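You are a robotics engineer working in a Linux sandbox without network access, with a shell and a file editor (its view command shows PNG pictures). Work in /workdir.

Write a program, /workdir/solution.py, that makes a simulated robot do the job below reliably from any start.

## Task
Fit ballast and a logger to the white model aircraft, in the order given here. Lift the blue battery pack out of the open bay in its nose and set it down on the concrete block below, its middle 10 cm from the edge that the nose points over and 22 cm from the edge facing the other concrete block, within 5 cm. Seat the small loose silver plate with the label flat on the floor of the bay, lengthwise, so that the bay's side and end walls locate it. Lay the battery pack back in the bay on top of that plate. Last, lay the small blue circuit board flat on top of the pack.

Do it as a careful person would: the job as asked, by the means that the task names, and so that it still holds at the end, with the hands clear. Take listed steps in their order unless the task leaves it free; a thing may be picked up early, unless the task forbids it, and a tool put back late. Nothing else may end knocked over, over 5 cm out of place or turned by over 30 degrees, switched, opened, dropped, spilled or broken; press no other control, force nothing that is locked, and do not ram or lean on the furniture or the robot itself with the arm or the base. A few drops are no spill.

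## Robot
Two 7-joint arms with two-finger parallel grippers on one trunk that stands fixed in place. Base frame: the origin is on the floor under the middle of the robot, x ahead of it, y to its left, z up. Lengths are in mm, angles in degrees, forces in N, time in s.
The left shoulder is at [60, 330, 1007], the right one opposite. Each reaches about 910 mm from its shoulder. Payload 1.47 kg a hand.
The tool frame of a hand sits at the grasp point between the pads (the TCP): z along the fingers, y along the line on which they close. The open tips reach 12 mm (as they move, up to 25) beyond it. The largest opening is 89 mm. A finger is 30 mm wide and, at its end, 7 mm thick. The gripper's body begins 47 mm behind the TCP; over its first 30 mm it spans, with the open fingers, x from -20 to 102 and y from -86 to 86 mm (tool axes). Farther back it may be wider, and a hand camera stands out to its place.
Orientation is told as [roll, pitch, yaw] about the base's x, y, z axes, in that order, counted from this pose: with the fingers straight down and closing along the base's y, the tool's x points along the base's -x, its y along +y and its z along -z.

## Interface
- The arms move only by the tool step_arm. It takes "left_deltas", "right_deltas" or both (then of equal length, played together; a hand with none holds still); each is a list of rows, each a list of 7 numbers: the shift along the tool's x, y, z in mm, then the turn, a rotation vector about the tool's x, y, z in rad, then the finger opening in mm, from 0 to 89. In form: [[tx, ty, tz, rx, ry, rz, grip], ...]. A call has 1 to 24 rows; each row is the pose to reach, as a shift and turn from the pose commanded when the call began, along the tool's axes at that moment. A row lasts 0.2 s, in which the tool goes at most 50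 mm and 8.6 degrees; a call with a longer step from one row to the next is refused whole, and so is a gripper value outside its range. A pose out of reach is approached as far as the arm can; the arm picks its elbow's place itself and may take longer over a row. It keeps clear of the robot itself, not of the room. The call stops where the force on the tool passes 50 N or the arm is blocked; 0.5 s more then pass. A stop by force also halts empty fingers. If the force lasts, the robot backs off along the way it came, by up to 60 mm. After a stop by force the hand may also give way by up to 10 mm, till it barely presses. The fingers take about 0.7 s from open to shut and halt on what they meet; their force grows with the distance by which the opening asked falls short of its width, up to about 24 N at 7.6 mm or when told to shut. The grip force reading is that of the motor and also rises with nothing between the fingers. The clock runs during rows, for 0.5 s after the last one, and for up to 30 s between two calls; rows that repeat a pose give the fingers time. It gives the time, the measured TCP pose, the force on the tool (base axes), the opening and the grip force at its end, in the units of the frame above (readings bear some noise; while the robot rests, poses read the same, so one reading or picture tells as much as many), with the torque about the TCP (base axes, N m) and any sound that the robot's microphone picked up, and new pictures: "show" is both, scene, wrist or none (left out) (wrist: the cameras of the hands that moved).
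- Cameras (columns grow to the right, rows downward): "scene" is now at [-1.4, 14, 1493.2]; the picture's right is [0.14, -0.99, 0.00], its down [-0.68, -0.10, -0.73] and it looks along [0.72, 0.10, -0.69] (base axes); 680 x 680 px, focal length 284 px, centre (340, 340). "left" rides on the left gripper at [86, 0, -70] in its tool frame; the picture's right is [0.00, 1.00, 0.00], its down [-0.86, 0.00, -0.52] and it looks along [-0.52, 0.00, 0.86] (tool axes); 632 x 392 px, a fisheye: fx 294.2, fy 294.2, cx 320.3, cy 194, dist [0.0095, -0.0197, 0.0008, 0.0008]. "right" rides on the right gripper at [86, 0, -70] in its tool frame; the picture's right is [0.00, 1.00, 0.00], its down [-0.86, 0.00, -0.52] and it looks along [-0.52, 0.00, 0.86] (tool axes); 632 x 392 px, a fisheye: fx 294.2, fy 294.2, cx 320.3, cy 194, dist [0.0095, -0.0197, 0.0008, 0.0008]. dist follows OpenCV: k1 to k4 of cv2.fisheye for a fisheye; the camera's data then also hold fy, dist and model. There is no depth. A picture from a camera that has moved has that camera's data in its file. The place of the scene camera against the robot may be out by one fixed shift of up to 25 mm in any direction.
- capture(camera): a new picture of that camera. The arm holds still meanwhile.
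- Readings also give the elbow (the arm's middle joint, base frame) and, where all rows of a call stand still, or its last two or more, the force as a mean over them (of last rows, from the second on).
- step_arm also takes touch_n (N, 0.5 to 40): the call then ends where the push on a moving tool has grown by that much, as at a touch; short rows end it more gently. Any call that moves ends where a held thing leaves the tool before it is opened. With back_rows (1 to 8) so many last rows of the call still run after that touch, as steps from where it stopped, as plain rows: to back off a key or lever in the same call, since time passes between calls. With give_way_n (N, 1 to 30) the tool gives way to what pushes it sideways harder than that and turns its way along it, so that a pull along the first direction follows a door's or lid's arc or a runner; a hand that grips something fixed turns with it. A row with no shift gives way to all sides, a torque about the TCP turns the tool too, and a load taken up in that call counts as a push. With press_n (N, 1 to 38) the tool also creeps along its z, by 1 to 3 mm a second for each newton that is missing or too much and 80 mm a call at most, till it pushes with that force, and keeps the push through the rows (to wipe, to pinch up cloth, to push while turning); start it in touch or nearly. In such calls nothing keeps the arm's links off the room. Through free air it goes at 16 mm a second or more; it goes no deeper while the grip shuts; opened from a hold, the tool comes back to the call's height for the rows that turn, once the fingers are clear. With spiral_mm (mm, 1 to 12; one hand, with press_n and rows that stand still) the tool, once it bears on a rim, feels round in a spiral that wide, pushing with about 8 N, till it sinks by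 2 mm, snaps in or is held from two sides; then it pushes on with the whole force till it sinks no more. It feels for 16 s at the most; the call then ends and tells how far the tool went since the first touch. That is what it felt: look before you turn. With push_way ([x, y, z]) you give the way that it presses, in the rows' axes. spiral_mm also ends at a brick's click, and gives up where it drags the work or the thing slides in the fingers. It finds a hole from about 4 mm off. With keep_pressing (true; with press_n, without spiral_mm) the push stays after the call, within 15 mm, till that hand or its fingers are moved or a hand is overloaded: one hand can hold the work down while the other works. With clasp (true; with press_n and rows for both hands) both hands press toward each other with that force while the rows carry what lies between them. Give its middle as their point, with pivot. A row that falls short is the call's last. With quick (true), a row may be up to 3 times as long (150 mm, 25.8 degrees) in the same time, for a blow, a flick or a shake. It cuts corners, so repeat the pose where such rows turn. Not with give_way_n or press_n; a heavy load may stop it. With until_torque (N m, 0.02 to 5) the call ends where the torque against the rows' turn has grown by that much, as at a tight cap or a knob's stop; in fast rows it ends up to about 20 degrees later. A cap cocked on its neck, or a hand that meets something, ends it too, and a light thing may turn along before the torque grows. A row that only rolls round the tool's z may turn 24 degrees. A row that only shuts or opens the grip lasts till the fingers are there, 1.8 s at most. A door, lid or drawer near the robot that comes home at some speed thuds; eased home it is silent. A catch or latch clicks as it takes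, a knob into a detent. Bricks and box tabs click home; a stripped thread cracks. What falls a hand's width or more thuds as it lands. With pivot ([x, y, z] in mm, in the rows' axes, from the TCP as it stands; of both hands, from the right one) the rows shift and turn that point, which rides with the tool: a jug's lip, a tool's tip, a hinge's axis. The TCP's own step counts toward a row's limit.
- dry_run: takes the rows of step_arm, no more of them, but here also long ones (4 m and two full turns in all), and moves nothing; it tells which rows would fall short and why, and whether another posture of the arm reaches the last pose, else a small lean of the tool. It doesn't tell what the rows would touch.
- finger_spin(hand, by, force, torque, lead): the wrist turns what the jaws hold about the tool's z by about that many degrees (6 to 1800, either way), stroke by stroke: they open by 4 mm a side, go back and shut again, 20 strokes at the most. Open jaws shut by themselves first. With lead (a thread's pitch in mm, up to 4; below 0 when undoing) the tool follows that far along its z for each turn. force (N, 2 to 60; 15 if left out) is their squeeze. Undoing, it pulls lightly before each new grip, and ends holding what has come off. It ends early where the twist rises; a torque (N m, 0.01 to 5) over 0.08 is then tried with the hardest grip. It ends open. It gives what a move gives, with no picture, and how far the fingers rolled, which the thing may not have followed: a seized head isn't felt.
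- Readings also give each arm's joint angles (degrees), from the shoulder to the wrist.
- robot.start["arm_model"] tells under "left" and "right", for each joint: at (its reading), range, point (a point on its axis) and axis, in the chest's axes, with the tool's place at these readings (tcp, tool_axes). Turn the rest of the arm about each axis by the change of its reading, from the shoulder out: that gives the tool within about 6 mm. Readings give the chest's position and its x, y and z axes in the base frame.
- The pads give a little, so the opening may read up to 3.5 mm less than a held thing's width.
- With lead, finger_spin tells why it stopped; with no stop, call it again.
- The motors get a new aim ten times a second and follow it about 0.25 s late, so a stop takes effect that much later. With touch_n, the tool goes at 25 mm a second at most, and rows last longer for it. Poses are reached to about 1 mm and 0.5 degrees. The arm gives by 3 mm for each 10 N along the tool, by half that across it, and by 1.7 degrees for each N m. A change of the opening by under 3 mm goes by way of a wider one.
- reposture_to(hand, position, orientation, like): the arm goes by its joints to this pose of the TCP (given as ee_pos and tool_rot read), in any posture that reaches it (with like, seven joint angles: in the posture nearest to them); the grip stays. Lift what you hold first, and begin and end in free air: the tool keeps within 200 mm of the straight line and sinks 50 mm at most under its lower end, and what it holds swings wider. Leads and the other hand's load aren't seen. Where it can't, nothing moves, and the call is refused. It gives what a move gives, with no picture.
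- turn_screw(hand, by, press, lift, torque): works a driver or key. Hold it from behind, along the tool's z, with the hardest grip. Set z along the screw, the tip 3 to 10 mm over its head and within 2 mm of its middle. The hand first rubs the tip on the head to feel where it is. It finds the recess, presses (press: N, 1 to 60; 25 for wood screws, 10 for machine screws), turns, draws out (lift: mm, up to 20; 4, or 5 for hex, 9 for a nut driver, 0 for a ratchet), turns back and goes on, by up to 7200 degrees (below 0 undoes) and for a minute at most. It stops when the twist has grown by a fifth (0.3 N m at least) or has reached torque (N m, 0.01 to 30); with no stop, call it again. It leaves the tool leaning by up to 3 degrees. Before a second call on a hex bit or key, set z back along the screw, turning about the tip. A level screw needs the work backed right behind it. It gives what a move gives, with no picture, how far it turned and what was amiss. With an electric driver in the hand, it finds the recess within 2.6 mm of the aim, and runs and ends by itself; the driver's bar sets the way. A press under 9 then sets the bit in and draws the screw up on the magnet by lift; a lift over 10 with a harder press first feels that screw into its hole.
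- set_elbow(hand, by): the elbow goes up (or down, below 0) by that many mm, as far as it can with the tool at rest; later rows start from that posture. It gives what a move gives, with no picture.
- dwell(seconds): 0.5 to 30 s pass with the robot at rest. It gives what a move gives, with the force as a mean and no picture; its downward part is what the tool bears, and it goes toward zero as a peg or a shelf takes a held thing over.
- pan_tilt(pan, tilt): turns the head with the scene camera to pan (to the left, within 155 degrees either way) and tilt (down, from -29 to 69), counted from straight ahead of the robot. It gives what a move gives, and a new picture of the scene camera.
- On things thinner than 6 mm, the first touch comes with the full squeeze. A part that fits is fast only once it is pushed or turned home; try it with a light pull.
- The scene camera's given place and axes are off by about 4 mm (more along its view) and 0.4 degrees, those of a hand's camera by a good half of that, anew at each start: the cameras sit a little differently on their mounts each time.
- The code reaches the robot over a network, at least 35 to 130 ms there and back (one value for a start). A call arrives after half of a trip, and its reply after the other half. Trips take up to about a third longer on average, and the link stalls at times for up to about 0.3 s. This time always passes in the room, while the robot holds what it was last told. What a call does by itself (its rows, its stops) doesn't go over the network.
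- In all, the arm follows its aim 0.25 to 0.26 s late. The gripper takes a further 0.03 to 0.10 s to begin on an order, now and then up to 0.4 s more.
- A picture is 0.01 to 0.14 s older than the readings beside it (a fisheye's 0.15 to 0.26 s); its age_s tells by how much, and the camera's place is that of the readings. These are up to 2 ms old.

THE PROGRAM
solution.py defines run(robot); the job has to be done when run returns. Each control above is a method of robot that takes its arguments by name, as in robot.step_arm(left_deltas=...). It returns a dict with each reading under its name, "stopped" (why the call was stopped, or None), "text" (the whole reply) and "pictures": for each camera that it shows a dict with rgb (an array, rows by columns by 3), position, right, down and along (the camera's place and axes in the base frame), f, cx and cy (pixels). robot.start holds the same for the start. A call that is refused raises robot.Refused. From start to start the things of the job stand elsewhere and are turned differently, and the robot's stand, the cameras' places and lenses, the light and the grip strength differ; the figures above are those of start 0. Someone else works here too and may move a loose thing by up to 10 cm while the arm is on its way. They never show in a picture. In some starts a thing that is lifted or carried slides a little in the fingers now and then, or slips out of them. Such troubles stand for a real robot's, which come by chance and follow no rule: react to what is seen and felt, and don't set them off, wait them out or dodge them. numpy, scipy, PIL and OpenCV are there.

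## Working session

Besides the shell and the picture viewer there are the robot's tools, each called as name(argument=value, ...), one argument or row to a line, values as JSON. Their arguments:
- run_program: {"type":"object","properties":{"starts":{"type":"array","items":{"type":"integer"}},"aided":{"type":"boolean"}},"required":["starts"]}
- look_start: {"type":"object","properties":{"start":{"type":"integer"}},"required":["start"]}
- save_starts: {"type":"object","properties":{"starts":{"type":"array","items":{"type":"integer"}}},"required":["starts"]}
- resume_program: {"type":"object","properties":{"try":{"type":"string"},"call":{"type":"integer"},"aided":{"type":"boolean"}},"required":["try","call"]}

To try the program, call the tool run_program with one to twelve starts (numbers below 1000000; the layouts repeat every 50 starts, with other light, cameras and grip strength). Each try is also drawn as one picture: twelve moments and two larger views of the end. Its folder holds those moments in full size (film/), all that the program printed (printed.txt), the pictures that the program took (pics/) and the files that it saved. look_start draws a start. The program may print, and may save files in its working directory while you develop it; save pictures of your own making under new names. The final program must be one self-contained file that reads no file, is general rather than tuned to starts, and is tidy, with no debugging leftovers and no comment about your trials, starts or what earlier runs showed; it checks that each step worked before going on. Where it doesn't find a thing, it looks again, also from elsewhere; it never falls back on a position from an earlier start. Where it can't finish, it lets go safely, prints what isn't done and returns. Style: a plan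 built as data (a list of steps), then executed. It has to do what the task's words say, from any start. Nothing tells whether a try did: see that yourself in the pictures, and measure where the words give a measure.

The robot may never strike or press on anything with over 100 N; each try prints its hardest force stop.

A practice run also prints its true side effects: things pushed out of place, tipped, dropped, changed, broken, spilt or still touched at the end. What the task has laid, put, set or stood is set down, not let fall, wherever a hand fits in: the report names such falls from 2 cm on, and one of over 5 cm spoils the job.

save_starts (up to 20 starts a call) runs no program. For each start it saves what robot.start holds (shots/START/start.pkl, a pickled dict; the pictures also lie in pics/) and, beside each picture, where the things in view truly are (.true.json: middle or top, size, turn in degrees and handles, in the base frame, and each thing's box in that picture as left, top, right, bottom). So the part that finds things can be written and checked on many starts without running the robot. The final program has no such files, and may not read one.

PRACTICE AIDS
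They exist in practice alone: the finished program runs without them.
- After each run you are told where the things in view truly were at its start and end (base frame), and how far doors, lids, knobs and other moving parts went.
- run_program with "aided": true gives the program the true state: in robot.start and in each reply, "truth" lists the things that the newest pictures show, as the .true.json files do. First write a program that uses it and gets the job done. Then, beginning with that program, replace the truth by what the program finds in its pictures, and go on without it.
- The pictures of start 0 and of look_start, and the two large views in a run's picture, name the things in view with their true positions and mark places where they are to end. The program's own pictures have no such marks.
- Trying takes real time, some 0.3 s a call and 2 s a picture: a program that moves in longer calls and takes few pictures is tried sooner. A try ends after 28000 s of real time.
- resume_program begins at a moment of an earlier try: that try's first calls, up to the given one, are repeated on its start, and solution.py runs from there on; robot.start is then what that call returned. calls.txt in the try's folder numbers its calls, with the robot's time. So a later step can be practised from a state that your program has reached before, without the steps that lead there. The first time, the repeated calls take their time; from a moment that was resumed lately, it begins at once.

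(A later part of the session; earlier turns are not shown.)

```bash
cd /workdir && sed -n 1,420p src/e_job.py
```

```text
# ---------------------------------------------------------------- places and grips

BAY, BLOCK = "bay", "block"


@dataclass(frozen=True, eq=False)
class Place:
    ground: object          # what it lies on: the bay, the block or the pack
    middle: np.ndarray      # the pose there that a thing should have
    play: tuple             # how far off it may end along x, y and z, in tilt and in heading
    support: tuple = (np.inf, np.inf)   # length and width of the face that bears it
    around: float = 0       # how much higher the surroundings of that face are
    dip: float = 0          # how far the thing is tilted to the nose as it is let go
    via: object = None      # a place where a thing from the block is first taken in a better grip


PARKING = Place(BLOCK, pose(-100, -220), (33, 33, 8, 10, 180))
HANDY_SPOT = Place(BLOCK, pose(-110, -110), (60, 60, 12, 10, 180))
# On the ground only the very tips get hold of the plate. Across the pack the pads reach round its ends.
ACROSS_PACK = Place(PACK, pose(z=PACK_SIZE[2], yaw=90), (12, 20, 6, 10, 8), PACK_SIZE[:2], -PACK_SIZE[2])
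# The bay has room for the plate and one finger, so that end goes in first.
BAY_FLOOR = Place(BAY, pose(), (10, 3.5, 4, 5, 8), BAY_SIZE[:2], BAY_SIZE[2], dip=10, via=ACROSS_PACK)
ON_PLATE = Place(BAY, pose(z=PLATE_SIZE[2]), (4.5, 3.5, 2.4, 5, 8), BAY_SIZE[:2], BAY_SIZE[2] - PLATE_SIZE[2])
ON_PACK = Place(PACK, pose(1.5, 0, PACK_SIZE[2]), (8, 5, 6, 5, 8), PACK_SIZE[:2], -PACK_SIZE[2])


@dataclass(frozen=True)
class Grip:
    turn: float             # of the hand against the thing: 0 or 180 across it, 90 or 270 along it
    lean: float
    shift: float            # along the pads, off the thing's middle
    width: float
    gap: float              # between each open finger and the thing
    tips: float = 0         # height of the tips' lowest corner over the thing's underside
    over: float = 2         # how much higher the tips may come down on something else

    @property
    def opening(self):
        return self.width + 2 * self.gap

    @property
    def across(self):
        return self.turn % 180 == 0

    @property
    def frees_an_end(self):
        return self.across and self.shift < 0 and self.lean <= 10

    @property
    def tool(self):
        """The tool's pose in the thing's frame."""
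        low_corner = 15 * np.sin(np.radians(self.lean))
        return (pose(yaw=self.turn) @ pose(self.shift, 0, self.tips + low_corner, pitch=self.lean)
                @ FINGERS_DOWN @ pose(z=-tip_length(self.width)))

    def room(self, points):
        """How near points in the thing's frame come to the space that the fingers sweep."""
        local = apply(inv(pose(yaw=self.turn) @ pose(self.shift)), points[points[:, 2] > self.tips + self.over])
        x, y, z = local.T
        sweep = self.gap + np.where(z > self.tips + self.over + 5, FINGER_THICKNESS, TIP_THICKNESS)
        beside = np.abs(np.abs(y) - (self.width + sweep) / 2) - sweep / 2
        return norm(np.maximum([np.abs(x) - FINGER_WIDTH / 2, beside], 0), axis=0).min(initial=99)


def levelled(frame):
    return pose(*frame[:3, 3], yaw=heading(frame))


def box_of(shape, frame, margin):
    length, width, height = shape.size
    x, y = length / 2 + margin, width / 2 + margin
    return apply(frame, corners((-x, x), (-y, y), (0, height)))


def footprint(shape, height=0):
    return corners(*(np.linspace(-0.5, 0.5, 15) * size for size in shape.size[:2]), [height])


def finger_tips(opening):
    pad, back = opening / 2, opening / 2 + TIP_THICKNESS
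    return corners((-15, 15), (-back, -pad - 3, -pad, pad, pad + 3, back), [tip_length(opening)])


# ---------------------------------------------------------------- the job

ATTEMPTS = 10
CRUISE = 65                 # least height of the TCP over block or bay on level moves
LEEWAY = 12                 # what a plan keeps from obstacles (mm) and from the joints' limits (degrees)
LEAST_LEEWAY = 4            # what must be left of that when the move is made
GRID = (250, 2)             # half size in cells and cell size of the map of the block's top
CLUTTER_HEIGHT = 12         # taken for whatever else lies there
FUMBLES = ((0, 0), (0, 1.5), (0, -1.5), (-2.5, 0), (2.5, 0), (-1, 3), (-1, -3))     # offsets tried at a place

RIGHT_REST = pose(280, -420, 1280) @ FINGERS_DOWN
LOOKOUTS = [pose(x, y, 1200, pitch=30, yaw=150) @ FINGERS_DOWN
            for x, y in ((520, 80), (480, -60), (540, 220), (400, 80))]
VIEWPOINTS = {              # x, y, height and lean
    BAY: ((25, 0, 75, 15), (45, 25, 95, 15)),
    BLOCK: ((45, 180, 190, 25), (15, 230, 110, 10), (55, 90, 80, 25), (-15, 200, 90, 35), (85, 180, 300, 35)),
}
HANDOVER = (*SHAFT, 140, 35, 130)
ELBOW_INWARD = (100, 60, -128, 97, 72, 96, -42)


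class Job:
    def __init__(self, robot):
        self.arm, self.helper = Arm(robot, "left"), Arm(robot, "right")
        self.seen = {}          # bay, block or thing: where it was last seen or put
        self.shape = {thing: shapes[0] for thing, shapes in SHAPES.items()}
        self.failed_grips = []
        self.held = self.grip = self.in_hand = self.bound_for = self.let_go_at = None
        self.clutter = np.zeros((2 * GRID[0] + 1,) * 2, bool)

    @property
    def bay(self):
        return self.seen[BAY]

    @property
    def block(self):
        return self.seen[BLOCK]

    def level_of(self, frame):
        return BAY if frame[2, 3] > self.bay[2, 3] - 40 else BLOCK

    def height_of(self, frame):
        return frame[2, 3] - self.seen[self.level_of(frame)][2, 3]

    def correct_level(self, level, error):
        """A touch tells heights better than the camera: shift all that is known on that level."""
        self.seen = {name: raised(frame, error * (self.level_of(frame) == level)) for name, frame in self.seen.items()}

    def lies_at(self, frame, place):
        local = inv(self.seen[place.ground] @ place.middle) @ frame
        return (np.abs([*local[:3, 3], tilt(local), wrap(heading(local), 180)]) < place.play).all()

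    # ---- getting about

    def swing(self, tool):
        """How far the hand is turned from its usual heading, with the camera toward the tail."""
        return wrap(heading(tool @ FINGERS_DOWN) - heading(self.bay))

    def cruising(self, tool):
        return raised(tool, max(0, CRUISE - self.height_of(tool)))

    def post(self, level, x, y, height, lean=25, swing=0):
        """A pose of the tool at x, y of the bay's frame and at a height over a level, leaning to the nose."""
        z = (self.seen[level] - self.bay)[2, 3] + height
        return self.bay @ pose(x, y, z, pitch=lean) @ pose(yaw=swing) @ FINGERS_DOWN

    def route(self, start, target):
        """Stops that lead to the target: level moves at cruising height, and the shaft between."""
        ends = [self.cruising(start), self.cruising(target)]
        if self.level_of(start) != self.level_of(target):
            ends[1:1] = [self.post(self.level_of(end), *SHAFT, self.height_of(end), swing=self.swing(end) / 2)
                         for end in ends]
        elif self.level_of(start) == BLOCK:
            low, high = sorted(ends, key=self.height_of)
            ends[1:1] = [raised(high, (low - high)[2, 3])]
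        return ends + [target]

    def leeway(self, joints):
        centres, radii = self.arm.spheres(joints)
        gaps = [(box_distance(apply(inv(self.bay @ frame), centres), half) - radii).min()
                for frame, half in OBSTACLES.values()]
        return min(self.arm.joint_room(joints), *gaps)

    def can_visit(self, *targets, leeway=LEEWAY):
        """Whether the arm gets to these poses in turn and keeps off the obstacles all the way."""
        if any(abs(self.swing(target) - 15) > 140 for target in targets):
            return False
        stops = [stop for leg in zip((self.arm.aim, *targets), targets) for stop in self.route(*leg)]
        least = min(leeway, self.leeway(self.arm.joints) - 4)
        return all(joints is not None and self.leeway(joints) > least for joints in self.arm.postures(stops))

    def rise(self):
        if self.height_of(self.arm.aim) < CRUISE - 5:
            self.arm.move(self.cruising(self.arm.aim), step=12)

    def travel(self, target, opening=None):
        self.rise()
        if not self.can_visit(target, leeway=LEAST_LEEWAY):
            raise Setback("there is no clear way for the arm")
        # Each stop is given twice, so that the arm cuts no corner.
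        self.arm.move(*np.repeat(self.route(self.arm.aim, target)[1:-1], 2, axis=0), opening=opening)

    # ---- looking

    def views(self, level):
        """Views of the bay or of the block's top, from one place after another."""
        for post in (self.post(level, *numbers) for numbers in VIEWPOINTS[level]):
            if self.can_visit(post):
                self.travel(post, WIDE_OPEN)
                self.arm.lower_elbow(ELBOW_INWARD)
                yield self.arm.look()

    def note_clutter(self, view):
        """Mark on the map what has a colour and is none of the things of the job."""
        boxes = [box_of(self.shape[thing], frame, 3) for thing, frame in self.seen.items()
                 if thing in (PACK, BOARD) and self.level_of(frame) == BLOCK]
        maps = view.flat(self.block, *GRID)
        unknown = View(view.picture, view.camera, boxes).flat(self.block, *GRID)["sight"] == 1
        self.clutter = np.where(maps["sight"] == 1, (np.abs(maps["blue"]) > 0.18) & unknown, self.clutter)

    def others(self, thing):
        return [other for other in SHAPES if other != thing and other in self.seen]

    def top_of(self, thing):
        shape = self.shape[thing]
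        return apply(self.seen[thing], footprint(shape, shape.size[2]))

    def clutter_near(self, frame, thing):
        """Points on the tops of all other things within a hand's reach of the frame."""
        rows, columns = (np.array(np.nonzero(self.clutter)) - GRID[0]) * GRID[1]
        points = np.vstack([apply(self.block, np.c_[columns, rows, np.full(len(rows), CLUTTER_HEIGHT)]),
                            *map(self.top_of, self.others(thing))])
        return points[norm(points - frame[:3, 3], axis=1) < 140]

    def resting(self, thing, frame):
        """The frame set on the ground or on what lies under its middle, whichever suits its height."""
        points = self.clutter_near(frame, thing)
        beneath = norm(points[:, :2] - frame[:2, 3], axis=1) < 5
        heights = np.r_[self.seen[self.level_of(frame)][2, 3], points[beneath, 2]]
        lowest = apply(frame, footprint(self.shape[thing]))[:, 2].min()
        return raised(frame, min(heights - lowest, key=abs))

    def spot(self, view, thing, level):
        """Look for the thing in a view of a level, first where it was last. Returns whether it is seen."""
        guesses = [(self.bay @ pose(z=BAY_SIZE[2]), 70, ANYHOW) if level == BAY
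                   else (self.block @ pose(-130, -160), 230, ANYHOW)]
        if thing in self.seen and self.level_of(self.seen[thing]) == level:
            guesses.insert(0, (self.seen[thing], 15, ANYHOW if thing is PACK or level == BLOCK else LYING))
        for guess, radius, freedom in guesses:
            if sighting := recognise(view, thing, guess, radius, freedom):
                self.shape[thing], frame = sighting
                frame = levelled(frame) if tilt(frame) < 5 else frame
                self.seen[thing] = frame if (thing, level) == (PACK, BAY) else self.resting(thing, frame)
                if level == BLOCK:
                    self.note_clutter(view)
                return True
        return False

    def locate(self, thing):
        """Look for the thing, first on the level where it was last and then on the other."""
        was_upper = thing in self.seen and self.level_of(self.seen[thing]) == BAY
        for level in (BAY, BLOCK) if was_upper else (BLOCK, BAY):
            for view in self.views(level):
                for other in self.others(thing):
                    if level == BLOCK == self.level_of(self.seen[other]):
                        self.spot(view, other, BLOCK)
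                if self.spot(view, thing, level):
                    return self.seen[thing]
        raise GiveUp(f"the {thing} is nowhere in sight")

    # ---- where to let go

    def free_spots(self, thing, grip, place):
        """Poses on the block, near the middle of the place, with room for the thing and the hand."""
        middle, size = self.block @ place.middle, self.shape[thing].size
        points = self.clutter_near(middle, thing)
        offsets = np.linspace(-0.75, 0.75, 7) * place.play[0]
        ranked = []
        for x, y, swing in product(offsets, offsets, range(-90, 106, 15)):
            turn = swing - grip.turn
            goal = pose(*apply(middle, (x, y, 0)), yaw=heading(self.bay) + turn)
            local = apply(inv(goal), points)
            room = min(box_distance(local[:, :2], np.divide(size[:2], 2)).min(initial=99),
                       grip.room(local), Grip(0, 0, 0, size[1], 7).room(local))
            if room > 4:
                ranked.append((np.hypot(x, y) + 2 * max(0, 18 - room) + abs(wrap(turn, 180)) / 6, goal))
        return [goal for _, goal in sorted(ranked, key=lambda entry: entry[0])]

    def release_pose(self, thing, grip, in_hand, place, *via):
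        """A reachable pose of the tool in which the thing or a finger just rests on the place, or None."""
        ground = self.seen[place.ground]
        if place.ground == BLOCK:
            tools = [goal @ inv(in_hand) for goal in self.free_spots(thing, grip, place)]
        else:
            make_room = -TIP_THICKNESS / 2 if place.dip and not grip.across else 0
            goal = levelled(ground) @ place.middle @ pose(make_room, pitch=place.dip)
            tools = sorted((goal @ pose(yaw=yaw) @ inv(in_hand) for yaw in (0, 180)),
                           key=lambda tool: abs(self.swing(tool) - 15))
        lowest = np.vstack([apply(in_hand, footprint(self.shape[thing])), finger_tips(grip.width)])
        for tool in tools:
            local = apply(inv(levelled(ground)) @ tool, lowest)
            beside = (2 * np.abs(local[:, :2]) > place.support).any(axis=1)
            tool = raised(tool, (place.middle[2, 3] + place.around * beside - local[:, 2]).max())
            if self.can_visit(*via, tool, leeway=LEEWAY if via or place.ground == BLOCK else LEAST_LEEWAY):
                return tool
        return None

    # ---- picking up

    def ground_under(self, frame):
        """How far above a thing's underside the finger tips meet the block or the walls of the bay."""
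        return BAY_SIZE[2] * (self.level_of(frame) == BAY) - self.height_of(frame)

    def grips(self, thing):
        """The grips that have room for the fingers, the plainest first."""
        frame, shape = levelled(self.seen[thing]), self.shape[thing]
        points = apply(inv(frame), self.clutter_near(frame, thing))
        deep = max(shape.tips, self.ground_under(frame))
        gaps = (3,) if self.level_of(frame) == BAY else (7, 5, 3, 2)
        grips = []
        for turn, shift in product((0, 180, 90, 270), (0, -7, 7, -14, 14, -22, 22)):
            width, length = shape.size[1::-1] if turn % 180 == 0 else shape.size[:2]
            options = [Grip(turn, 0, shift, width, gap, tips, over)
                       for tips, over in ((deep, 2), (max(deep, 0), 10)) for gap in gaps]
            roomy = [grip for grip in options if grip.room(points) > 2 and abs(shift) < length / 2]
            grips += [replace(grip, lean=lean) for grip in roomy[:1] for lean in (0, 5, 10, 15, 20, 30, 40)]

        def cost(grip):
            failures = self.failed_grips.count((grip.turn, grip.shift))
            return (grip.lean + abs(grip.shift) + (7 - grip.gap) ** 2 + grip.width / 3 + 10 * grip.over
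                    + abs(self.swing(frame @ grip.tool) - 15) / 20 + 60 * max(0, failures - 1)
                    + 200 * bool(shape.rolls and not grip.frees_an_end))

        return sorted(grips, key=cost)

    def choose_grip(self, thing, place):
        """A grip, and the place to which it brings the thing: the one asked for, or one on the way."""
        frame, shape, grips = levelled(self.seen[thing]), self.shape[thing], self.grips(thing)
        regrip = self.level_of(frame) == BLOCK and any(grip.across or grip.tips > shape.tips for grip in grips[:1])
        stops = [HANDY_SPOT] if shape.rolls else [regrip and place.via, place, HANDY_SPOT]
        for stop, grip in product(filter(None, stops), grips):
            tool = frame @ grip.tool
            if self.can_visit(tool) and self.release_pose(thing, grip, inv(grip.tool), stop, tool) is not None:
                return grip, stop
        raise Setback(f"there is no way to grip the {thing}")

    def hover(self, thing, place):
        """Come over the thing and look at it again, until it lies as the hand expects it."""
        for _ in range(3):
            expected, shape = levelled(self.seen[thing]), self.shape[thing]
            grip, self.bound_for = self.choose_grip(thing, place)
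            self.travel(self.cruising(expected @ grip.tool), grip.opening)
            if not self.spot(self.arm.look(), thing, self.level_of(expected)):
                break
            found = levelled(self.seen[thing])
            shift, turn = difference(expected, found)
            points = apply(inv(found), self.clutter_near(found, thing))
            if self.shape[thing] is shape and norm(shift) < 8 and norm(turn) < 0.15 and grip.room(points) > 0:
                return found, grip
        raise Setback(f"the {thing} is no longer where it was")

    def pick_up(self, thing, place):
        frame, grip = self.hover(thing, place)
        arm, shape = self.arm, self.shape[thing]
        self.failed_grips.append((grip.turn, grip.shift))
        # The tips come out further as the fingers close.
        stretch = (tip_length(grip.width) - tip_length(grip.opening)) * np.cos(np.radians(grip.lean))
        tool = raised(frame @ grip.tool, -stretch)
        error = arm.feel(tool, max(shape.size[2] - grip.tips, 0) + 7, 6 if grip.tips > shape.tips else 0) or 0
        if error > grip.over + 5:
            raise Setback(f"a finger came down on something beside the {thing}")
        arm.move(raised(tool, error + stretch - 0.7))
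        arm.grasp(grip.width)
        if self.level_of(frame) == BLOCK and grip.over < 10 and abs(grip.tips - self.ground_under(frame)) < 0.1:
            self.correct_level(BLOCK, error)
        self.held, self.grip, self.let_go_at, self.failed_grips = thing, grip, None, []
        self.in_hand = inv(grip.tool)
        self.in_hand[[0, 2], 3] = (inv(arm.tool) @ self.seen[thing])[[0, 2], 3]

    # ---- turning over what has fallen on the wrong side

    def roll_upright(self, middle, end_on):
        """Roll the load in the other hand until its top shows. Returns its pose, or None if it never does."""
        upright = SHAPES[self.held][0]
        for roll in self.shape[self.held].rolls:
            self.helper.move(end_on @ pose(yaw=roll - 90), end_on @ pose(yaw=roll))
            found = find(self.arm.look(), upright, middle @ pose(z=-upright.size[2] / 2), 15, ANYHOW, EITHER_WAY)
            if found is not None:
                return found
        return None

    def turn_over(self):
        """The other hand takes the load by its free end, rolls it right side up and gives it back."""
        arm, helper, thing = self.arm, self.helper, self.held
        (length, width, height), upright = self.shape[thing].size, SHAPES[thing][0]
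        self.travel(self.post(BAY, *HANDOVER))
        self.check_hold()
        middle = arm.tool @ self.in_hand @ pose(z=height / 2, yaw=self.grip.turn)
        free_from = max((inv(middle) @ arm.tool)[0, 3], -7) + FINGER_WIDTH / 2 + 3
        if free_from > length / 2 - 8:
            raise Setback(f"the {thing} has no free end for the other hand")
        end_on = middle @ pose(free_from + tip_length(width), pitch=90) @ FINGERS_DOWN
        posture = helper.joints
        try:
            helper.move(end_on @ pose(z=-70), opening=width + 24, wait=1)
            helper.move(end_on, step=10, wait=1)
            helper.grasp(width, slack=10)
            arm.release(16)
            arm.move(arm.aim @ pose(z=-55), step=12)
            found = self.roll_upright(middle, end_on)
            frame = middle @ pose(z=-upright.size[2] / 2) if found is None else found
            self.shape[thing], self.grip = upright, Grip(0, 0, -7, upright.size[1], 12, upright.tips)
            self.in_hand = inv(self.grip.tool)
            arm.move(frame @ self.grip.tool, step=8, wait=1)
            arm.grasp(self.grip.width, slack=10)
        finally:
            helper.release(8)
            helper.move(helper.aim @ pose(z=-90), step=15)
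            helper.reposture(RIGHT_REST, posture)
        if found is None:
            raise Setback(f"the {thing} does not show its top")

    # ---- setting down

    def check_hold(self):
        """See how the thing now sits in the fingers: it may have slid or swung between the pads."""
        view = self.arm.look()
        view.channels["sight"][:] = 1
        freedom = (8, 1, 5, 0.5, 4, 1) if self.grip.across else (1, 8, 5, 4, 0.5, 1)
        found = find(view, self.shape[self.held], self.arm.tool @ self.in_hand, 25, freedom, EITHER_WAY)
        if found is not None:
            self.in_hand = inv(self.arm.tool) @ found

    def aim_at(self, place):
        tool = self.release_pose(self.held, self.grip, self.in_hand, place)
        if tool is None:
```

```bash
cd /workdir && sed -n 421,900p src/e_job.py; cat src/z_debug.py; cat build.sh rs.py mk2.sh lg.sh
```

```text
            raise Setback(f"there is no way to set the {self.held} down")
        return tool

    def set_down(self):
        """Set the load down where it is bound for. If that fails, it will be put on the block."""
        arm, thing = self.arm, self.held
        place, self.bound_for = self.bound_for, HANDY_SPOT
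        self.travel(self.cruising(self.aim_at(place)))
        self.check_hold()
        tool, ground = self.aim_at(place), self.seen[place.ground]
        for offset in FUMBLES:
            error = arm.feel(pose(*ground[:2, :2] @ offset) @ tool, max(place.around, 4) + 5, place.play[2] + 4)
            if error is None or abs(error) < place.play[2]:
                break
        if error is None or abs(error) >= place.play[2]:
            raise Setback(f"the {thing} did not come to rest at the right height")
        if place is PARKING:
            self.correct_level(BLOCK, error)
        self.seen[thing] = levelled(arm.tool @ self.in_hand)
        self.seen[thing][2, 3] = (self.seen[place.ground] @ place.middle)[2, 3]
        self.let_go_at = place
        arm.release(2)

    def press_home(self, thing):
        """Feel with the shut fingers whether the thing lies flat in the bay; if so, slide it to the middle."""
        off_middle = (inv(self.bay) @ self.seen[thing])[0, 3]
        fingers = Grip(0, 12, 0, 0, 0, self.shape[thing].size[2]).tool
        tool = self.bay @ pose(off_middle) @ fingers
        self.travel(self.cruising(tool), opening=0)
        error = self.arm.feel(tool, 14, 7)
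        if error is None or error > 3:
            return False
        self.arm.move(raised(tool, error - 1), raised(self.bay @ fingers, error - 1), step=2)
        return True

    # ---- the steps of the plan

    def make_ready(self):
        self.helper.move(RIGHT_REST)
        self.arm.reposture(LOOKOUTS[0], ELBOW_INWARD)
        if np.abs(self.arm.joints - ELBOW_INWARD).max() > 25:
            raise Setback("the elbow did not swing inward")

    def find_aircraft(self):
        """The pack shows where the bay is; the nose is the end that points toward the robot."""
        for lookout in LOOKOUTS:
            self.arm.move(lookout)
            pack = find_from_afar(self.arm.look(), PACK)
            if pack is not None:
                break
        else:
            raise GiveUp("the battery pack is nowhere in sight")
        self.seen[PACK] = self.seen[BAY] = levelled(pack) @ pose(yaw=0 if pack[:2, 0] @ pack[:2, 3] < 0 else 180)
        self.seen[BAY] = levelled(self.locate(PACK))
        self.arm.calibrate()
        self.seen[BAY] = levelled(self.locate(PACK))

    def find_block(self):
        """The size of the board in the picture tells how far below the block's top lies."""
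        for x, y in ((45, 180), (85, 230), (15, 220)):
            self.travel(self.post(BAY, x, y, CRUISE))
            view = self.arm.look()
            board = find_from_afar(view, BOARD)
            if board is None:
                continue
            block = find_block(view, self.bay @ pose(45, 180, board[2, 3] - self.bay[2, 3]))
            if block is not None:
                self.seen[BLOCK], self.seen[BOARD] = block, board
                return
        raise GiveUp("the block with the circuit board is nowhere in sight")

    def survey_block(self):
        """See from near by how high the block is and what lies on it."""
        for index, view in enumerate(self.views(BLOCK)):
            if index == 0 and (board := find_from_afar(view, BOARD)) is not None:
                self.correct_level(BLOCK, self.height_of(board))
                self.seen[BOARD] = board
            self.note_clutter(view)
            if self.spot(view, PLATE, BLOCK):
                return
        raise Setback("the plate is not seen on the block")

    def transfer(self, thing, place):
        """Bring the thing to the place; end only when it was set down there and is seen to lie there."""
        for _ in range(4):
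            if not self.arm.loaded:
                if self.lies_at(self.locate(thing), place) and self.let_go_at is place:
                    return
                self.pick_up(thing, place)
                if self.shape[thing].rolls and self.grip.frees_an_end:
                    self.turn_over()
                    self.bound_for = place.via or place
            self.set_down()
        raise Setback(f"the {thing} does not lie as it should")

    def seat(self, thing, place):
        self.transfer(thing, place)
        if not self.press_home(thing):
            self.pick_up(thing, place)
            raise Setback(f"the {thing} did not feel seated")
        if not self.lies_at(self.locate(thing), place):
            raise Setback(f"the {thing} did not stay in its place")

    def withdraw(self):
        self.travel(self.post(BAY, 105, 180, 150), WIDE_OPEN)

    def let_go(self):
        """After a failure: put what is held on the block and get the hand clear."""
        if self.arm.loaded:
            self.bound_for = HANDY_SPOT
            self.set_down()
        if BAY in self.seen:
            self.withdraw()


PLAN = [
    ("bring the arms into their working postures", Job.make_ready),
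    ("find the aircraft's bay", Job.find_aircraft),
    ("find the concrete block", Job.find_block),
    ("see what lies on the block", Job.survey_block),
    ("set the battery pack down on the block", Job.transfer, PACK, PARKING),
    ("seat the plate on the floor of the bay", Job.seat, PLATE, BAY_FLOOR),
    ("lay the battery pack on the plate", Job.transfer, PACK, ON_PLATE),
    ("lay the circuit board on the pack", Job.transfer, BOARD, ON_PACK),
    ("get the hand clear", Job.withdraw),
]


def attempt(robot, action, *arguments):
    """Carry out a step, again after each setback. Returns whether it worked."""
    for _ in range(ATTEMPTS):
        try:
            action(*arguments)
            return True
        except (Setback, robot.Refused) as setback:
            print("Setback:", setback)
        except GiveUp as reason:
            print("Cannot go on:", reason)
            break
    return False


def run(robot):
    job = Job(robot)
    for index, (title, action, *arguments) in enumerate(PLAN):
        if not attempt(robot, action, job, *arguments):
            attempt(robot, job.let_go)
            print("Not done:", "; ".join(step[0] for step in PLAN[index:]))
            return
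        print("Done:", title)


# ======== development wrapper
import pickle as _pk, sys as _sys, io as _io, builtins as _bi, traceback as _tb
_LOG=[];_TXT=[];_S={'truth':{},'t':0,'n':0}
def _p(*a): _TXT.append(f"{_S['t']:6.1f} "+' '.join(str(x) for x in a))
def print(*a):
    _p('##',*a)
    if not str(a[0]).startswith('Done'): _bi.print(_S['t'],*a)
def _sh(m): return None if m is None else [round(float(x),1) for x in np.r_[m[:3,3],Rotation.from_matrix(m[:3,:3]).as_euler('xyz',degrees=True)]]
class _Rob:
    def __init__(s,r): s._r=r;s.start=r.start;s.Refused=r.Refused
    def __getattr__(s,n):
        f=getattr(s._r,n)
        def g(**k):
            r=f(**k);_S['t']=r.get('time',_S['t']);_S['n']+=1
            if r.get('pictures'): _S['truth']={t['name']:t for t in r.get('truth',[])}
            h='right' if 'right_deltas' in k or k.get('hand')=='right' else 'left'
            if h+'_ee_pos' in r:
                _p('   .',_S['n'],h[0],r[h+'_ee_pos'],r[h+'_tool_rot'],'w',r[h+'_grip_width'],r[h+'_grip_force'],'F',r[h+'_contact_force'],[int(x) for x in r[h+'_joint angles']],'T' if 'touch_n' in k else '','PIC' if r.get('pictures') else '',(r['stopped'] or '')[:150].replace('the force on the tool changed by as much as was asked','touch').split('; the commanded')[0],*[l for l in r['text'].split('\n') if 'sound' in l or 'heard' in l or 'microphone' in l])
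            return r
        return g
_find,_best,_fit,_fb=find,best_match,fit_edges,find_block
def best_match(*a,**k):
    r=_best(*a,**k);_S['score']=round(r[1],2);return r
def fit_edges(view,edges,*a,**k):
    r=_fit(view,edges,*a,**k);_S['met']=round(r[1],2)
    if edges[0][3]=='dark': _p('calib',_sh(r[0]),_S['met'])
    return r
def find_block(v,l):
    r=_fb(v,l);_p('block',_sh(r),_S['score'],None if r is None else _sh(r@pose(-100,-220)));return r
_rec=recognise;_match=match;_Q=[]
def match(*a):
    _S['met']=None;r=_match(*a);_Q.append((_S['score'],_S['met']));return r
def _rep(view,thing,shape,guess,radius,r):
    t=_S['truth'].get('shim' if thing==PLATE else thing)
    who=_sys._getframe(2).f_code.co_name
    if who=='spot': who=_sys._getframe(3).f_code.co_name+str(int(radius))
    c=None if r is None else _sh(r@pose(z=shape.size[2]/2)); i=SHAPES[thing].index(shape) if shape else 0
    q=_Q[min(i,len(_Q)-1)]
    _p('find',who,'v',getattr(view,'id',None),thing+(f'#{i}' if i else ''),c,'s',q[0],'m',q[1],*(('true',t['centre'],t['yaw'],t['tilt']) if t else ()),*(('ERR',np.round(np.array(c[:3])-t['centre'],1)) if t and c else ()),*([[round(float(a+(b or 0)),2) for a,b in _Q]] if i or r is None else []));_Q.clear()
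    if hasattr(view,'id'): _LOG[view.id]['finds'].append((who,thing,guess,radius,(),{},r))
def find(view,shape,guess,radius,*a):
    r=_find(view,shape,guess,radius,*a);_rep(view,[n for n in SHAPES if shape in SHAPES[n]][0],shape,guess,radius,r);return r
def recognise(view,thing,guess,radius,*a):
    r=_rec(view,thing,guess,radius,*a);_rep(view,thing,r and r[0],guess,radius,r and r[1]);return r
_look=Arm.look
def _lk(s,*a,**k):
    v=_look(s,*a,**k);v.id=len(_LOG)
    p=dict(v.picture);p['rgb']=cv2.imencode('.png',p['rgb'])[1]
    _LOG.append(dict(picture=p,camera=v.camera,tool=s.tool,width=s.width,held=a,load=s.loaded or None,truth=_S['truth'],t=_S['t'],finds=[]));return v
Arm.look=_lk
_cg=Job.choose_grip
def _cgw(s,*a,**k):
    g=_cg(s,*a,**k);_p(replace(g[0],tips=round(float(g[0].tips),1)),[n for n,v in globals().items() if v is g[1]]);return g
Job.choose_grip=_cgw
_feel=Arm.feel
def _fw(s,t,a,b):
    r=_feel(s,t,a,b);_p('feel',_sys._getframe(1).f_code.co_name,_sh(t),'err',None if r is None else round(r,1),'xy',np.round((s.tool-t)[:2,3],1).tolist());return r
Arm.feel=_fw
_run=run
def run(robot):
    try: _run(_Rob(robot))
    except Exception: print(_tb.format_exc())
    open('log.txt','w').write('\n'.join(_TXT)+'\n');_pk.dump(_LOG,open('views.pkl','wb'))
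cat src/[a-e]_*.py > clean.py
if [ "$1" = clean ]; then cp clean.py solution.py; else cat clean.py src/z_debug.py $1 > solution.py; fi
python3 -c "import solution"
# rs.py RUN firststep [laststep] : build solution.py that goes on from a resumed moment with the knowledge of that run
import sys,pickle,re,os,numpy as np,tt
from clean import *
run,first=sys.argv[1],int(sys.argv[2]); last=int(sys.argv[3]) if len(sys.argv)>3 else 99
st=int(run.split('start')[1]); S=tt.start(st)
V=pickle.load(open(f'runs/{run}/views.pkl','rb')); mount=inv(V[3]['tool'])@V[3]['camera']
bay=levelled(V[2]['finds'][0][-1]); bay=bay@pose(yaw=0 if bay[0,0]<0 else 180)
b=eval(re.search(r'block (\[.*?\])',open(f'runs/{run}/log.txt').read()).group(1)); b[2]=549
keep={k:v for k,v in S.items() if k not in('pictures','text','truth')}
keep['pictures']={s:{k:np.array(S['pictures'][s][k]).tolist() for k in('right','down','along','position')} for s in('left','right')}
os.system('sh build.sh')
open('solution.py','a').write(f'''
from numpy import array
def _run(robot):
    now=robot.start; robot.start={keep!r}
    job=Job(robot); a=job.arm; a.mount=array({mount.tolist()}); a.reading=now; a.aim=a.tool; a.opening=a.width
    h=job.helper; h.reading=robot.step_arm(right_deltas=[[0,0,0,0,0,0,89]]); h.aim=h.tool
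    job.seen={{BAY:array({bay.tolist()}),BLOCK:pose(*{b})}}
    for t in SHAPES: job.seen[t]=job.block@pose(-130,-160)
    if {first}>5: job.seen[PLATE]=job.bay
    if {first}>6: job.seen[PACK]=job.bay@pose(z=4)
    for title,action,*args in PLAN[{first}:{last}+1]:
        if not attempt(robot,action,job,*args): print('Not done',title); break
        print('Done',title)
''')
export OMP_NUM_THREADS=1; python3 mock.py 1 "range(0,20)" "$1" > v/m1.txt 2>&1 &  python3 mock.py 1 "range(20,40)" "$1" > v/m2.txt 2>&1; wait; cat v/m1.txt v/m2.txt > v/m.txt
# lg.sh folder t0 t1
awk -v a=$2 -v b=$3 '$1>=a && $1<=b' runs/$1/log.txt | grep -v "find_from_afar.*None s" | sed -E 's/ \[(-?[0-9]+, ){6}-?[0-9]+\]//; s/, /,/g; s/ +/ /g' | cut -c1-200
```

```bash
cd /workdir && cat mock.py; sh lg.sh 014_start7 0 400 | grep -v " \. " | head -50; cat runs/011_start33/printed.txt | head -20; cat vw.py
```

```text
"""Offline kinematic mock: planner coverage without vision or physics."""
import sys,time,collections,numpy as np, clean as C, tt
from clean import *
WHY=collections.Counter(); LOG=[]
class World: pass
W=World()
def freesolve(a,j,t):
    for _ in range(60):
        tool,points,axes=a.chain(j)
        s,tu=difference(tool,t); miss=np.r_[tool[:3,:3]@s/300,tool[:3,:3]@tu]
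        if norm(miss)<0.0005: return j
        J=np.vstack([np.cross(axes,tool[:3,3]-points).T/300,axes.T])
        c=J.T@np.linalg.solve(J@J.T+1e-4*np.eye(6),miss); j=j+np.degrees(c)*min(1,.1/abs(c).max())
    LOG.append('  !! out of reach'); return j
class Rob:
    class Refused(Exception): pass
    def __init__(s,st):
        s.start=tt.start(st); s.a=Arm(s,'left'); s.T=s.a.tool; s.j=s.a.joints; s.w=89; s.held=None; s.calls=0
    def rd(s):
        r=dict(s.start); r['left_ee_pos']=s.T[:3,3].tolist(); r['left_tool_rot']=Rotation.from_matrix((s.T@FINGERS_DOWN)[:3,:3]).as_euler('xyz',degrees=True).tolist()
        r['left_joint angles']=s.j.tolist(); r['left_grip_width']=s.w; r['stopped']=None; r['left_elbow']=s.a.chain(s.j)[1][3]; return r
    def step_arm(s,left_deltas=None,right_deltas=None,**k):
        s.calls+=1
        if right_deltas:
            r=s.rd(); r['right_ee_pos']=RIGHT_REST[:3,3].tolist(); return r
        T0=s.T
        for row in left_deltas:
            s.T=advance(T0,row[:3],row[3:6]); s.j=freesolve(s.a,s.j,s.T)
            W.j4=min(W.j4,s.j[3])
            if BAY in W.job.seen: W.cl=min(W.cl,_cl(W.job,s.j))
        if s.held: W.at[s.held[0]]=s.T@s.held[1]
        g=left_deltas[-1][6]
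        if g==0 and not s.held:
            s.w=0
            for th,f in W.at.items():
                L=inv(s.T)@f
                if th is W.target and norm(L[:2,3])<20 and abs(L[2,3])<40 and W.open: s.held=(th,L); s.w=W.sh[th].size[1] if abs(L[1,1])>.7 else W.sh[th].size[0]
        elif g>0:
            if s.held:
                th=s.held[0]; f=levelled(W.at[th]); z=f[2,3]
                f[2,3]=min((550,572,994,998,1020) if th is not PLATE else (550,572,994),key=lambda h:abs(h-z)); W.at[th]=f
            s.held=None; s.w=g
        W.open=g>0
        return s.rd()
    def set_elbow(s,hand,by):
        k=freesolve(s.a,np.array(ELBOW_INWARD,float),s.T); s.j=freesolve(s.a,s.j+(k-s.j)*by/(by-30),s.T); return s.rd()
    def reposture_to(s,hand,position,orientation,like):
        s.T=pose(*position,*orientation)@FINGERS_DOWN; s.j=freesolve(s.a,np.array(like,float),s.T); return s.rd()
class V: channels={'sight':np.zeros(1)}
C.Arm.look=lambda s,*a,**k:V()
C.Arm.calibrate=lambda s:None
def feel(s,t,a,b,*x,**k):
    s.move(t); return 0 if b else None
C.Arm.feel=feel
def fnd(view,th,guess,radius,*a,**k):
    f=W.at[th]
    return f.copy() if norm((f-guess)[:2,3])<=radius and abs((f-guess)[2,3])<15 else None
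C.find=lambda v,sh,*a:fnd(v,[n for n in SHAPES if sh in SHAPES[n]][0],*a)
def rec(v,th,*a):
    f=fnd(v,th,*a); return None if f is None else (W.sh[th],f)
C.recognise=rec
C.find_from_afar=lambda v,th:W.at[th].copy()
C.find_block=lambda v,l:W.block.copy()
def nc(s,v):
    y,x=np.mgrid[-GRID[0]:GRID[0]+1,-GRID[0]:GRID[0]+1]*GRID[1]
    P=np.stack([x,y,0*x],-1)
    ply=(y+198+(x+240)*.68<0)&(y+262+(x+240)*.68>0)&(x<-10)&(x>-330)
    s.clutter=ply|(box_distance(apply(inv(W.bolt),P),(16,3,1))==0)
C.Job.note_clutter=nc
_cl=C.Job.leeway
_cv=C.Job.can_visit
def cv(s,*t,**k):
    r=_cv(s,*t,**k)
    if not r and VERB>1:
        why='swing'
        stops=[x for leg in zip((s.arm.aim,*t),t) for x in s.route(*leg)]; j=s.arm.joints
        for T in waypoints([s.arm.aim,*stops],50,15):
            j=freesolve(s.arm,j,T); c,rad=s.arm.spheres(j)
            d={n:(box_distance(apply(inv(s.bay@f),c),h)-rad) for n,(f,h) in OBSTACLES.items()}
            n=min(d,key=lambda n:d[n].min())
            if d[n].min()<LEEWAY or s.arm.joint_room(j)<LEEWAY: why=f'{n} {d[n].min():.0f} link {d[n].argmin()/5} at {np.round(T[:3,3])} sw {s.swing(T):.0f} {np.round(j)}'; break
        LOG.append(f'     no {len(t)} {why}')
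    return r
C.Job.can_visit=cv
_cg=C.Job.choose_grip
def cg(s,th,*a,**k):
    W.target=th;t=time.process_time()
    try: g=_cg(s,th,*a,**k)
    finally: W.cpu=max(W.cpu,time.process_time()-t)
    q=g[0]; LOG.append(f"{th[:2]}({q.turn},{q.lean},{q.shift},{q.gap})>"+''.join(n[:6] for n,v in vars(C).items() if v is g[1])); return g
C.Job.choose_grip=cg
C.print=lambda *a: None if a[0].startswith('Done') else LOG.append('['+' '.join(map(str,a))[:50]+']')
_in=C.Job.__init__
def ini(s,r): _in(s,r); W.job=s
C.Job.__init__=ini
def free(th,f):
    L=inv(W.block)@f; P=apply(L,footprint(W.sh[th]))
    if (P[:,:2]>-5).any() or (P[:,1]+190+(P[:,0]+240)*.68<0).any(): return False
    if box_distance(apply(inv(W.bolt),P),(16,3,9)).min()<6: return False
    return all(box_distance(apply(inv(g)@W.block,P),np.divide(W.sh[o].size,2)).min()>6 for o,g in W.at.items() if o is not th)
_hv=C.Job.hover
def hv(s,th,*a,**k):
    if W.shove is th and W.at[th][2,3]<560:
        W.shove=None
        for _ in range(100):
            an=W.rng.uniform(0,6.28);d=W.rng.uniform(50,100); f=pose(d*np.cos(an),d*np.sin(an))@W.at[th]
            if free(th,f): W.at[th]=f; LOG.append(f'shove{np.round((inv(W.block)@f)[:2,3])}'); break
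    return _hv(s,th,*a,**k)
C.Job.hover=hv
def go(st,seed=0):
    T=tt.truth(st); LOG.clear(); W.rng=np.random.default_rng(st+1000*seed)
    b=T['aircraft battery bay']['top']; W.block=pose(b[0]-13,b[1]-46,550,yaw=134)@pose(100,220)
    W.sh={n:v[0] for n,v in SHAPES.items()}; W.bolt=pose(-97,-159,yaw=-25)
    W.at={PACK:pose(*b,yaw=146)}
    for n,th in(('shim',PLATE),('circuit board',BOARD)): W.at[th]=pose(*T[n]['centre'][:2],550,yaw=T[n]['yaw'])
    W.j4=W.cl=999;W.cpu=0;W.target=None;W.open=True;W.shove=(PLATE,PACK,BOARD)[seed%3] if seed else None
    r=Rob(st); C.run(r)
    print('FAIL' if any('Not done' in l for l in LOG) else 'ok  ',st,seed,[int(x) for x in b[:2]],f'j4 {W.j4:.0f} cl {W.cl:.0f} cpu {W.cpu:.1f}',('\n' if VERB>1 else ' ').join(LOG if VERB>1 else list(dict.fromkeys(LOG))),flush=True)
VERB=1
if __name__=='__main__':
    VERB=int(sys.argv[1])
    for seed in eval(sys.argv[3]) if len(sys.argv)>3 else [0]:
        for st in eval(sys.argv[2]): go(st,seed)
 140.5 find locate15 v 0 battery pack None s 0.43 m None true [581.0,32.0,561.0] -139.0 0 [0.43,0.3,0.31]
 140.5 find locate230 v 0 battery pack [580.5,32.9,558.4,1.7,-0.8,131.1] s 0.82 m 1.0 true [581.0,32.0,561.0] -139.0 0 ERR [-0.5 0.9 -2.6]
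 140.5 find locate15 v 0 circuit board None s 0.33 m None true [547.0,-72.0,554.0] 47.0 0 [0.33,0.29]
 140.5 find locate230 v 0 circuit board [547.5,-71.8,550.7,1.2,-0.6,46.9] s 0.85 m 1.0 true [547.0,-72.0,554.0] 47.0 0 ERR [ 0.5 0.2 -3.3]
 140.5 find locate15 v 0 plate None s 0.35 m None true [515.0,-36.0,555.0] -138.0 174 [0.35,0.9]
 140.5 find locate230 v 0 plate#1 [515.4,-35.0,550.3,2.4,6.9,-137.7] s 0.99 m 0.97 true [515.0,-36.0,555.0] -138.0 174 ERR [ 0.4 1. -4.7] [1.2,1.96]
 140.5 Grip(turn=0,lean=0,shift=-7,width=30,gap=7,tips=0.0,over=10) ['HANDY_SPOT']
 153.6 find hover15 v 1 plate#1 [515.5,-35.4,553.7,-0.1,5.0,-137.8] s 0.98 m 0.96 true [515.0,-36.0,555.0] -138.0 174 ERR [ 0.5 0.6 -1.3] [0.53,1.94]
 156.8 feel pick_up [520.8,-30.6,575.1,180.0,0.0,42.2] err 7.3 xy [0.3,0.1]
 159.1 ## Setback: stopped in row 2 (left hand): the held thing left the tool; the commanded pose is now the measured one
 165.0 find locate15 v 2 battery pack [580.6,32.7,558.8,1.8,-0.8,131.2] s 0.84 m 1.0 true [581.0,32.0,561.0] -139.0 0 ERR [-0.4 0.7 -2.2]
 165.0 find locate15 v 2 circuit board [548.6,-74.0,549.7,3.7,-2.7,41.4] s 0.86 m 1.0 true [548.0,-74.0,554.0] 41.0 0 ERR [ 0.6 0. -4.3]
 165.0 find locate15 v 2 plate None s 0.52 m None true [525.0,-45.0,555.0] -142.0 173 [0.52,1.88]
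 165.0 find locate230 v 2 plate#1 [525.5,-44.6,548.9,-5.1,6.6,-141.3] s 0.94 m 0.99 true [525.0,-45.0,555.0] -142.0 173 ERR [ 0.5 0.4 -6.1] [1.22,1.93]
 165.0 Grip(turn=0,lean=0,shift=-7,width=30,gap=7,tips=0.0,over=10) ['HANDY_SPOT']
 173.6 find hover15 v 3 plate None s 0.49 m None true [525.0,-45.0,555.0] -142.0 173 [0.49,1.85]
 173.6 find hover230 v 3 plate#1 [524.3,-45.4,553.4,-6.6,1.6,-141.9] s 0.98 m 0.96 true [525.0,-45.0,555.0] -142.0 173 ERR [-0.7 -0.4 -1.6] [1.32,1.94]
 180.2 feel pick_up [529.7,-40.9,575.0,180.0,0.0,38.1] err 7.9 xy [0.6,-0.0]
 183.8 ## Setback: the fingers missed
 189.6 find locate15 v 4 battery pack [580.3,32.7,559.0,1.6,-0.5,131.1] s 0.84 m 1.0 true [581.0,32.0,561.0] -139.0 0 ERR [-0.7 0.7 -2. ]
 189.6 find locate15 v 4 circuit board [551.1,-81.7,550.5,1.6,-0.9,30.1] s 0.85 m 1.0 true [551.0,-82.0,554.0] 30.0 0 ERR [ 0.1 0.3 -3.5]
 189.6 find locate15 v 4 plate None s 0.49 m None true [529.0,-52.0,554.0] -150.0 171 [0.49,1.9]
 189.6 find locate230 v 4 plate None s 0.61 m 0.59 true [529.0,-52.0,554.0] -150.0 171 [1.2,1.48]
 197.2 find locate15 v 5 battery pack [580.7,33.9,558.1,1.3,-1.0,131.7] s 0.78 m 1.0 true [581.0,32.0,561.0] -139.0 0 ERR [-0.3 1.9 -2.9]
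 197.2 find locate15 v 5 circuit board [550.6,-81.3,552.6,0.2,0.4,29.8] s 0.87 m 1.0 true [551.0,-82.0,554.0] 30.0 0 ERR [-0.4 0.7 -1.4]
 197.2 find locate15 v 5 plate#1 [528.9,-51.3,551.5,-8.0,0.2,-150.2] s 0.99 m 1.0 true [529.0,-52.0,554.0] -150.0 171 ERR [-0.1 0.7 -2.5] [0.54,1.99]
 197.2 Grip(turn=180,lean=0,shift=-7,width=30,gap=7,tips=0.0,over=10) ['HANDY_SPOT']
 204.0 find hover15 v 6 plate None s 0.51 m None true [529.0,-52.0,554.0] -150.0 171 [0.51,1.9]
 204.0 find hover230 v 6 plate None s 0.54 m None true [529.0,-52.0,554.0] -150.0 171 [0.54,1.86]
 204.0 ## Setback: the plate is no longer where it was
 214.9 find locate15 v 7 battery pack [580.4,32.9,558.5,1.5,-0.9,131.2] s 0.84 m 1.0 true [581.0,32.0,561.0] -139.0 0 ERR [-0.6 0.9 -2.5]
 214.9 find locate15 v 7 circuit board [551.2,-82.1,549.3,4.1,-2.5,30.2] s 0.86 m 1.0 true [551.0,-82.0,554.0] 30.0 0 ERR [ 0.2 -0.1 -4.7]
 214.9 find locate15 v 7 plate#1 [529.6,-51.7,546.1,-4.2,1.7,-150.9] s 0.94 m 0.96 true [529.0,-52.0,554.0] -150.0 171 ERR [ 0.6 0.3 -7.9] [1.31,1.9]
 214.9 Grip(turn=180,lean=0,shift=-7,width=30,gap=7,tips=0.0,over=10) ['HANDY_SPOT']
 222.1 find hover15 v 8 plate None s 0.54 m None true [529.0,-52.0,554.0] -150.0 171 [0.54,1.81]
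 222.1 find hover230 v 8 plate None s 0.57 m 0.58 true [529.0,-52.0,554.0] -150.0 171 [1.15,1.83]
 222.1 ## Setback: the plate is no longer where it was
 233.0 find locate15 v 9 battery pack [580.6,32.8,558.8,1.5,-0.8,131.3] s 0.84 m 1.0 true [581.0,32.0,561.0] -139.0 0 ERR [-0.4 0.8 -2.2]
 233.0 find locate15 v 9 circuit board [551.3,-81.9,550.2,1.8,-1.6,30.1] s 0.87 m 1.0 true [551.0,-82.0,554.0] 30.0 0 ERR [ 0.3 0.1 -3.8]
 233.0 find locate15 v 9 plate#1 [529.7,-51.7,547.8,-1.8,4.6,-151.1] s 0.94 m 0.99 true [529.0,-52.0,554.0] -150.0 171 ERR [ 0.7 0.3 -6.2] [0.52,1.93]
 233.0 Grip(turn=180,lean=0,shift=-7,width=30,gap=7,tips=0.0,over=10) ['HANDY_SPOT']
 239.9 find hover15 v 10 plate None s 0.59 m 0.76 true [529.0,-52.0,554.0] -150.0 171 [1.35,1.85]
 239.9 find hover230 v 10 plate None s 0.56 m 0.76 true [529.0,-52.0,554.0] -150.0 171 [1.32,1.83]
 239.9 ## Setback: the plate is no longer where it was
 250.9 find locate15 v 11 battery pack [580.5,32.7,558.7,1.9,-0.4,131.0] s 0.83 m 1.0 true [581.0,32.0,561.0] -139.0 0 ERR [-0.5 0.7 -2.3]
 250.9 find locate15 v 11 circuit board [551.2,-81.7,550.6,1.1,-0.9,30.0] s 0.86 m 1.0 true [551.0,-82.0,554.0] 30.0 0 ERR [ 0.2 0.3 -3.4]
 250.9 find locate15 v 11 plate#1 [529.4,-51.5,548.0,-6.6,1.4,-150.1] s 0.93 m 0.97 true [529.0,-52.0,554.0] -150.0 171 ERR [ 0.4 0.5 -6. ] [1.33,1.9]
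 250.9 Grip(turn=180,lean=0,shift=-7,width=30,gap=7,tips=0.0,over=10) ['HANDY_SPOT']
 257.8 find hover15 v 12 plate None s 0.55 m 0.77 true [529.0,-52.0,554.0] -150.0 171 [1.32,1.9]
 257.8 find hover230 v 12 plate None s 0.52 m None true [529.0,-52.0,554.0] -150.0 171 [0.52,1.87]
74.1 Setback: the load slipped out of the fingers
89.0 Setback: a finger came down on something beside the plate
100.3 Setback: a finger came down on something beside the plate
111.3 Setback: a finger came down on something beside the plate
123.6 Setback: a finger came down on something beside the plate
134.7 Setback: a finger came down on something beside the plate
147.1 Setback: a finger came down on something beside the plate
158.4 Setback: a finger came down on something beside the plate
169.5 Setback: a finger came down on something beside the plate
180.6 Setback: a finger came down on something beside the plate
187.1 Not done: seat the plate on the floor of the bay; lay the battery pack on the plate; lay the circuit board on the pack; get the hand clear
import pickle,sys,cv2,numpy as np
# vw.py out cols scale run:idx ...
out,cols,sc=sys.argv[1],int(sys.argv[2]),float(sys.argv[3]); ims=[];crop=None
for a in sys.argv[4:]:
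    if ':' not in a: crop=[int(x) for x in a.split(',')];continue
    r,i=a.split(':');V=pickle.load(open(f'runs/{r}/views.pkl','rb'))
    for k in i.split(','):
        im=cv2.imdecode(V[int(k)]['picture']['rgb'],1)[...,::-1]
        if crop: im=im[crop[1]:crop[3],crop[0]:crop[2]]
        im=cv2.resize(im,None,fx=sc,fy=sc,interpolation=cv2.INTER_CUBIC);cv2.putText(im,f'{r}:{k}',(4,14),0,0.5,(0,0,255),1);ims.append(im)
while len(ims)%cols: ims.append(ims[0]*0)
cv2.imwrite('v/'+out,np.vstack([np.hstack(ims[i:i+cols]) for i in range(0,len(ims),cols)]))
```

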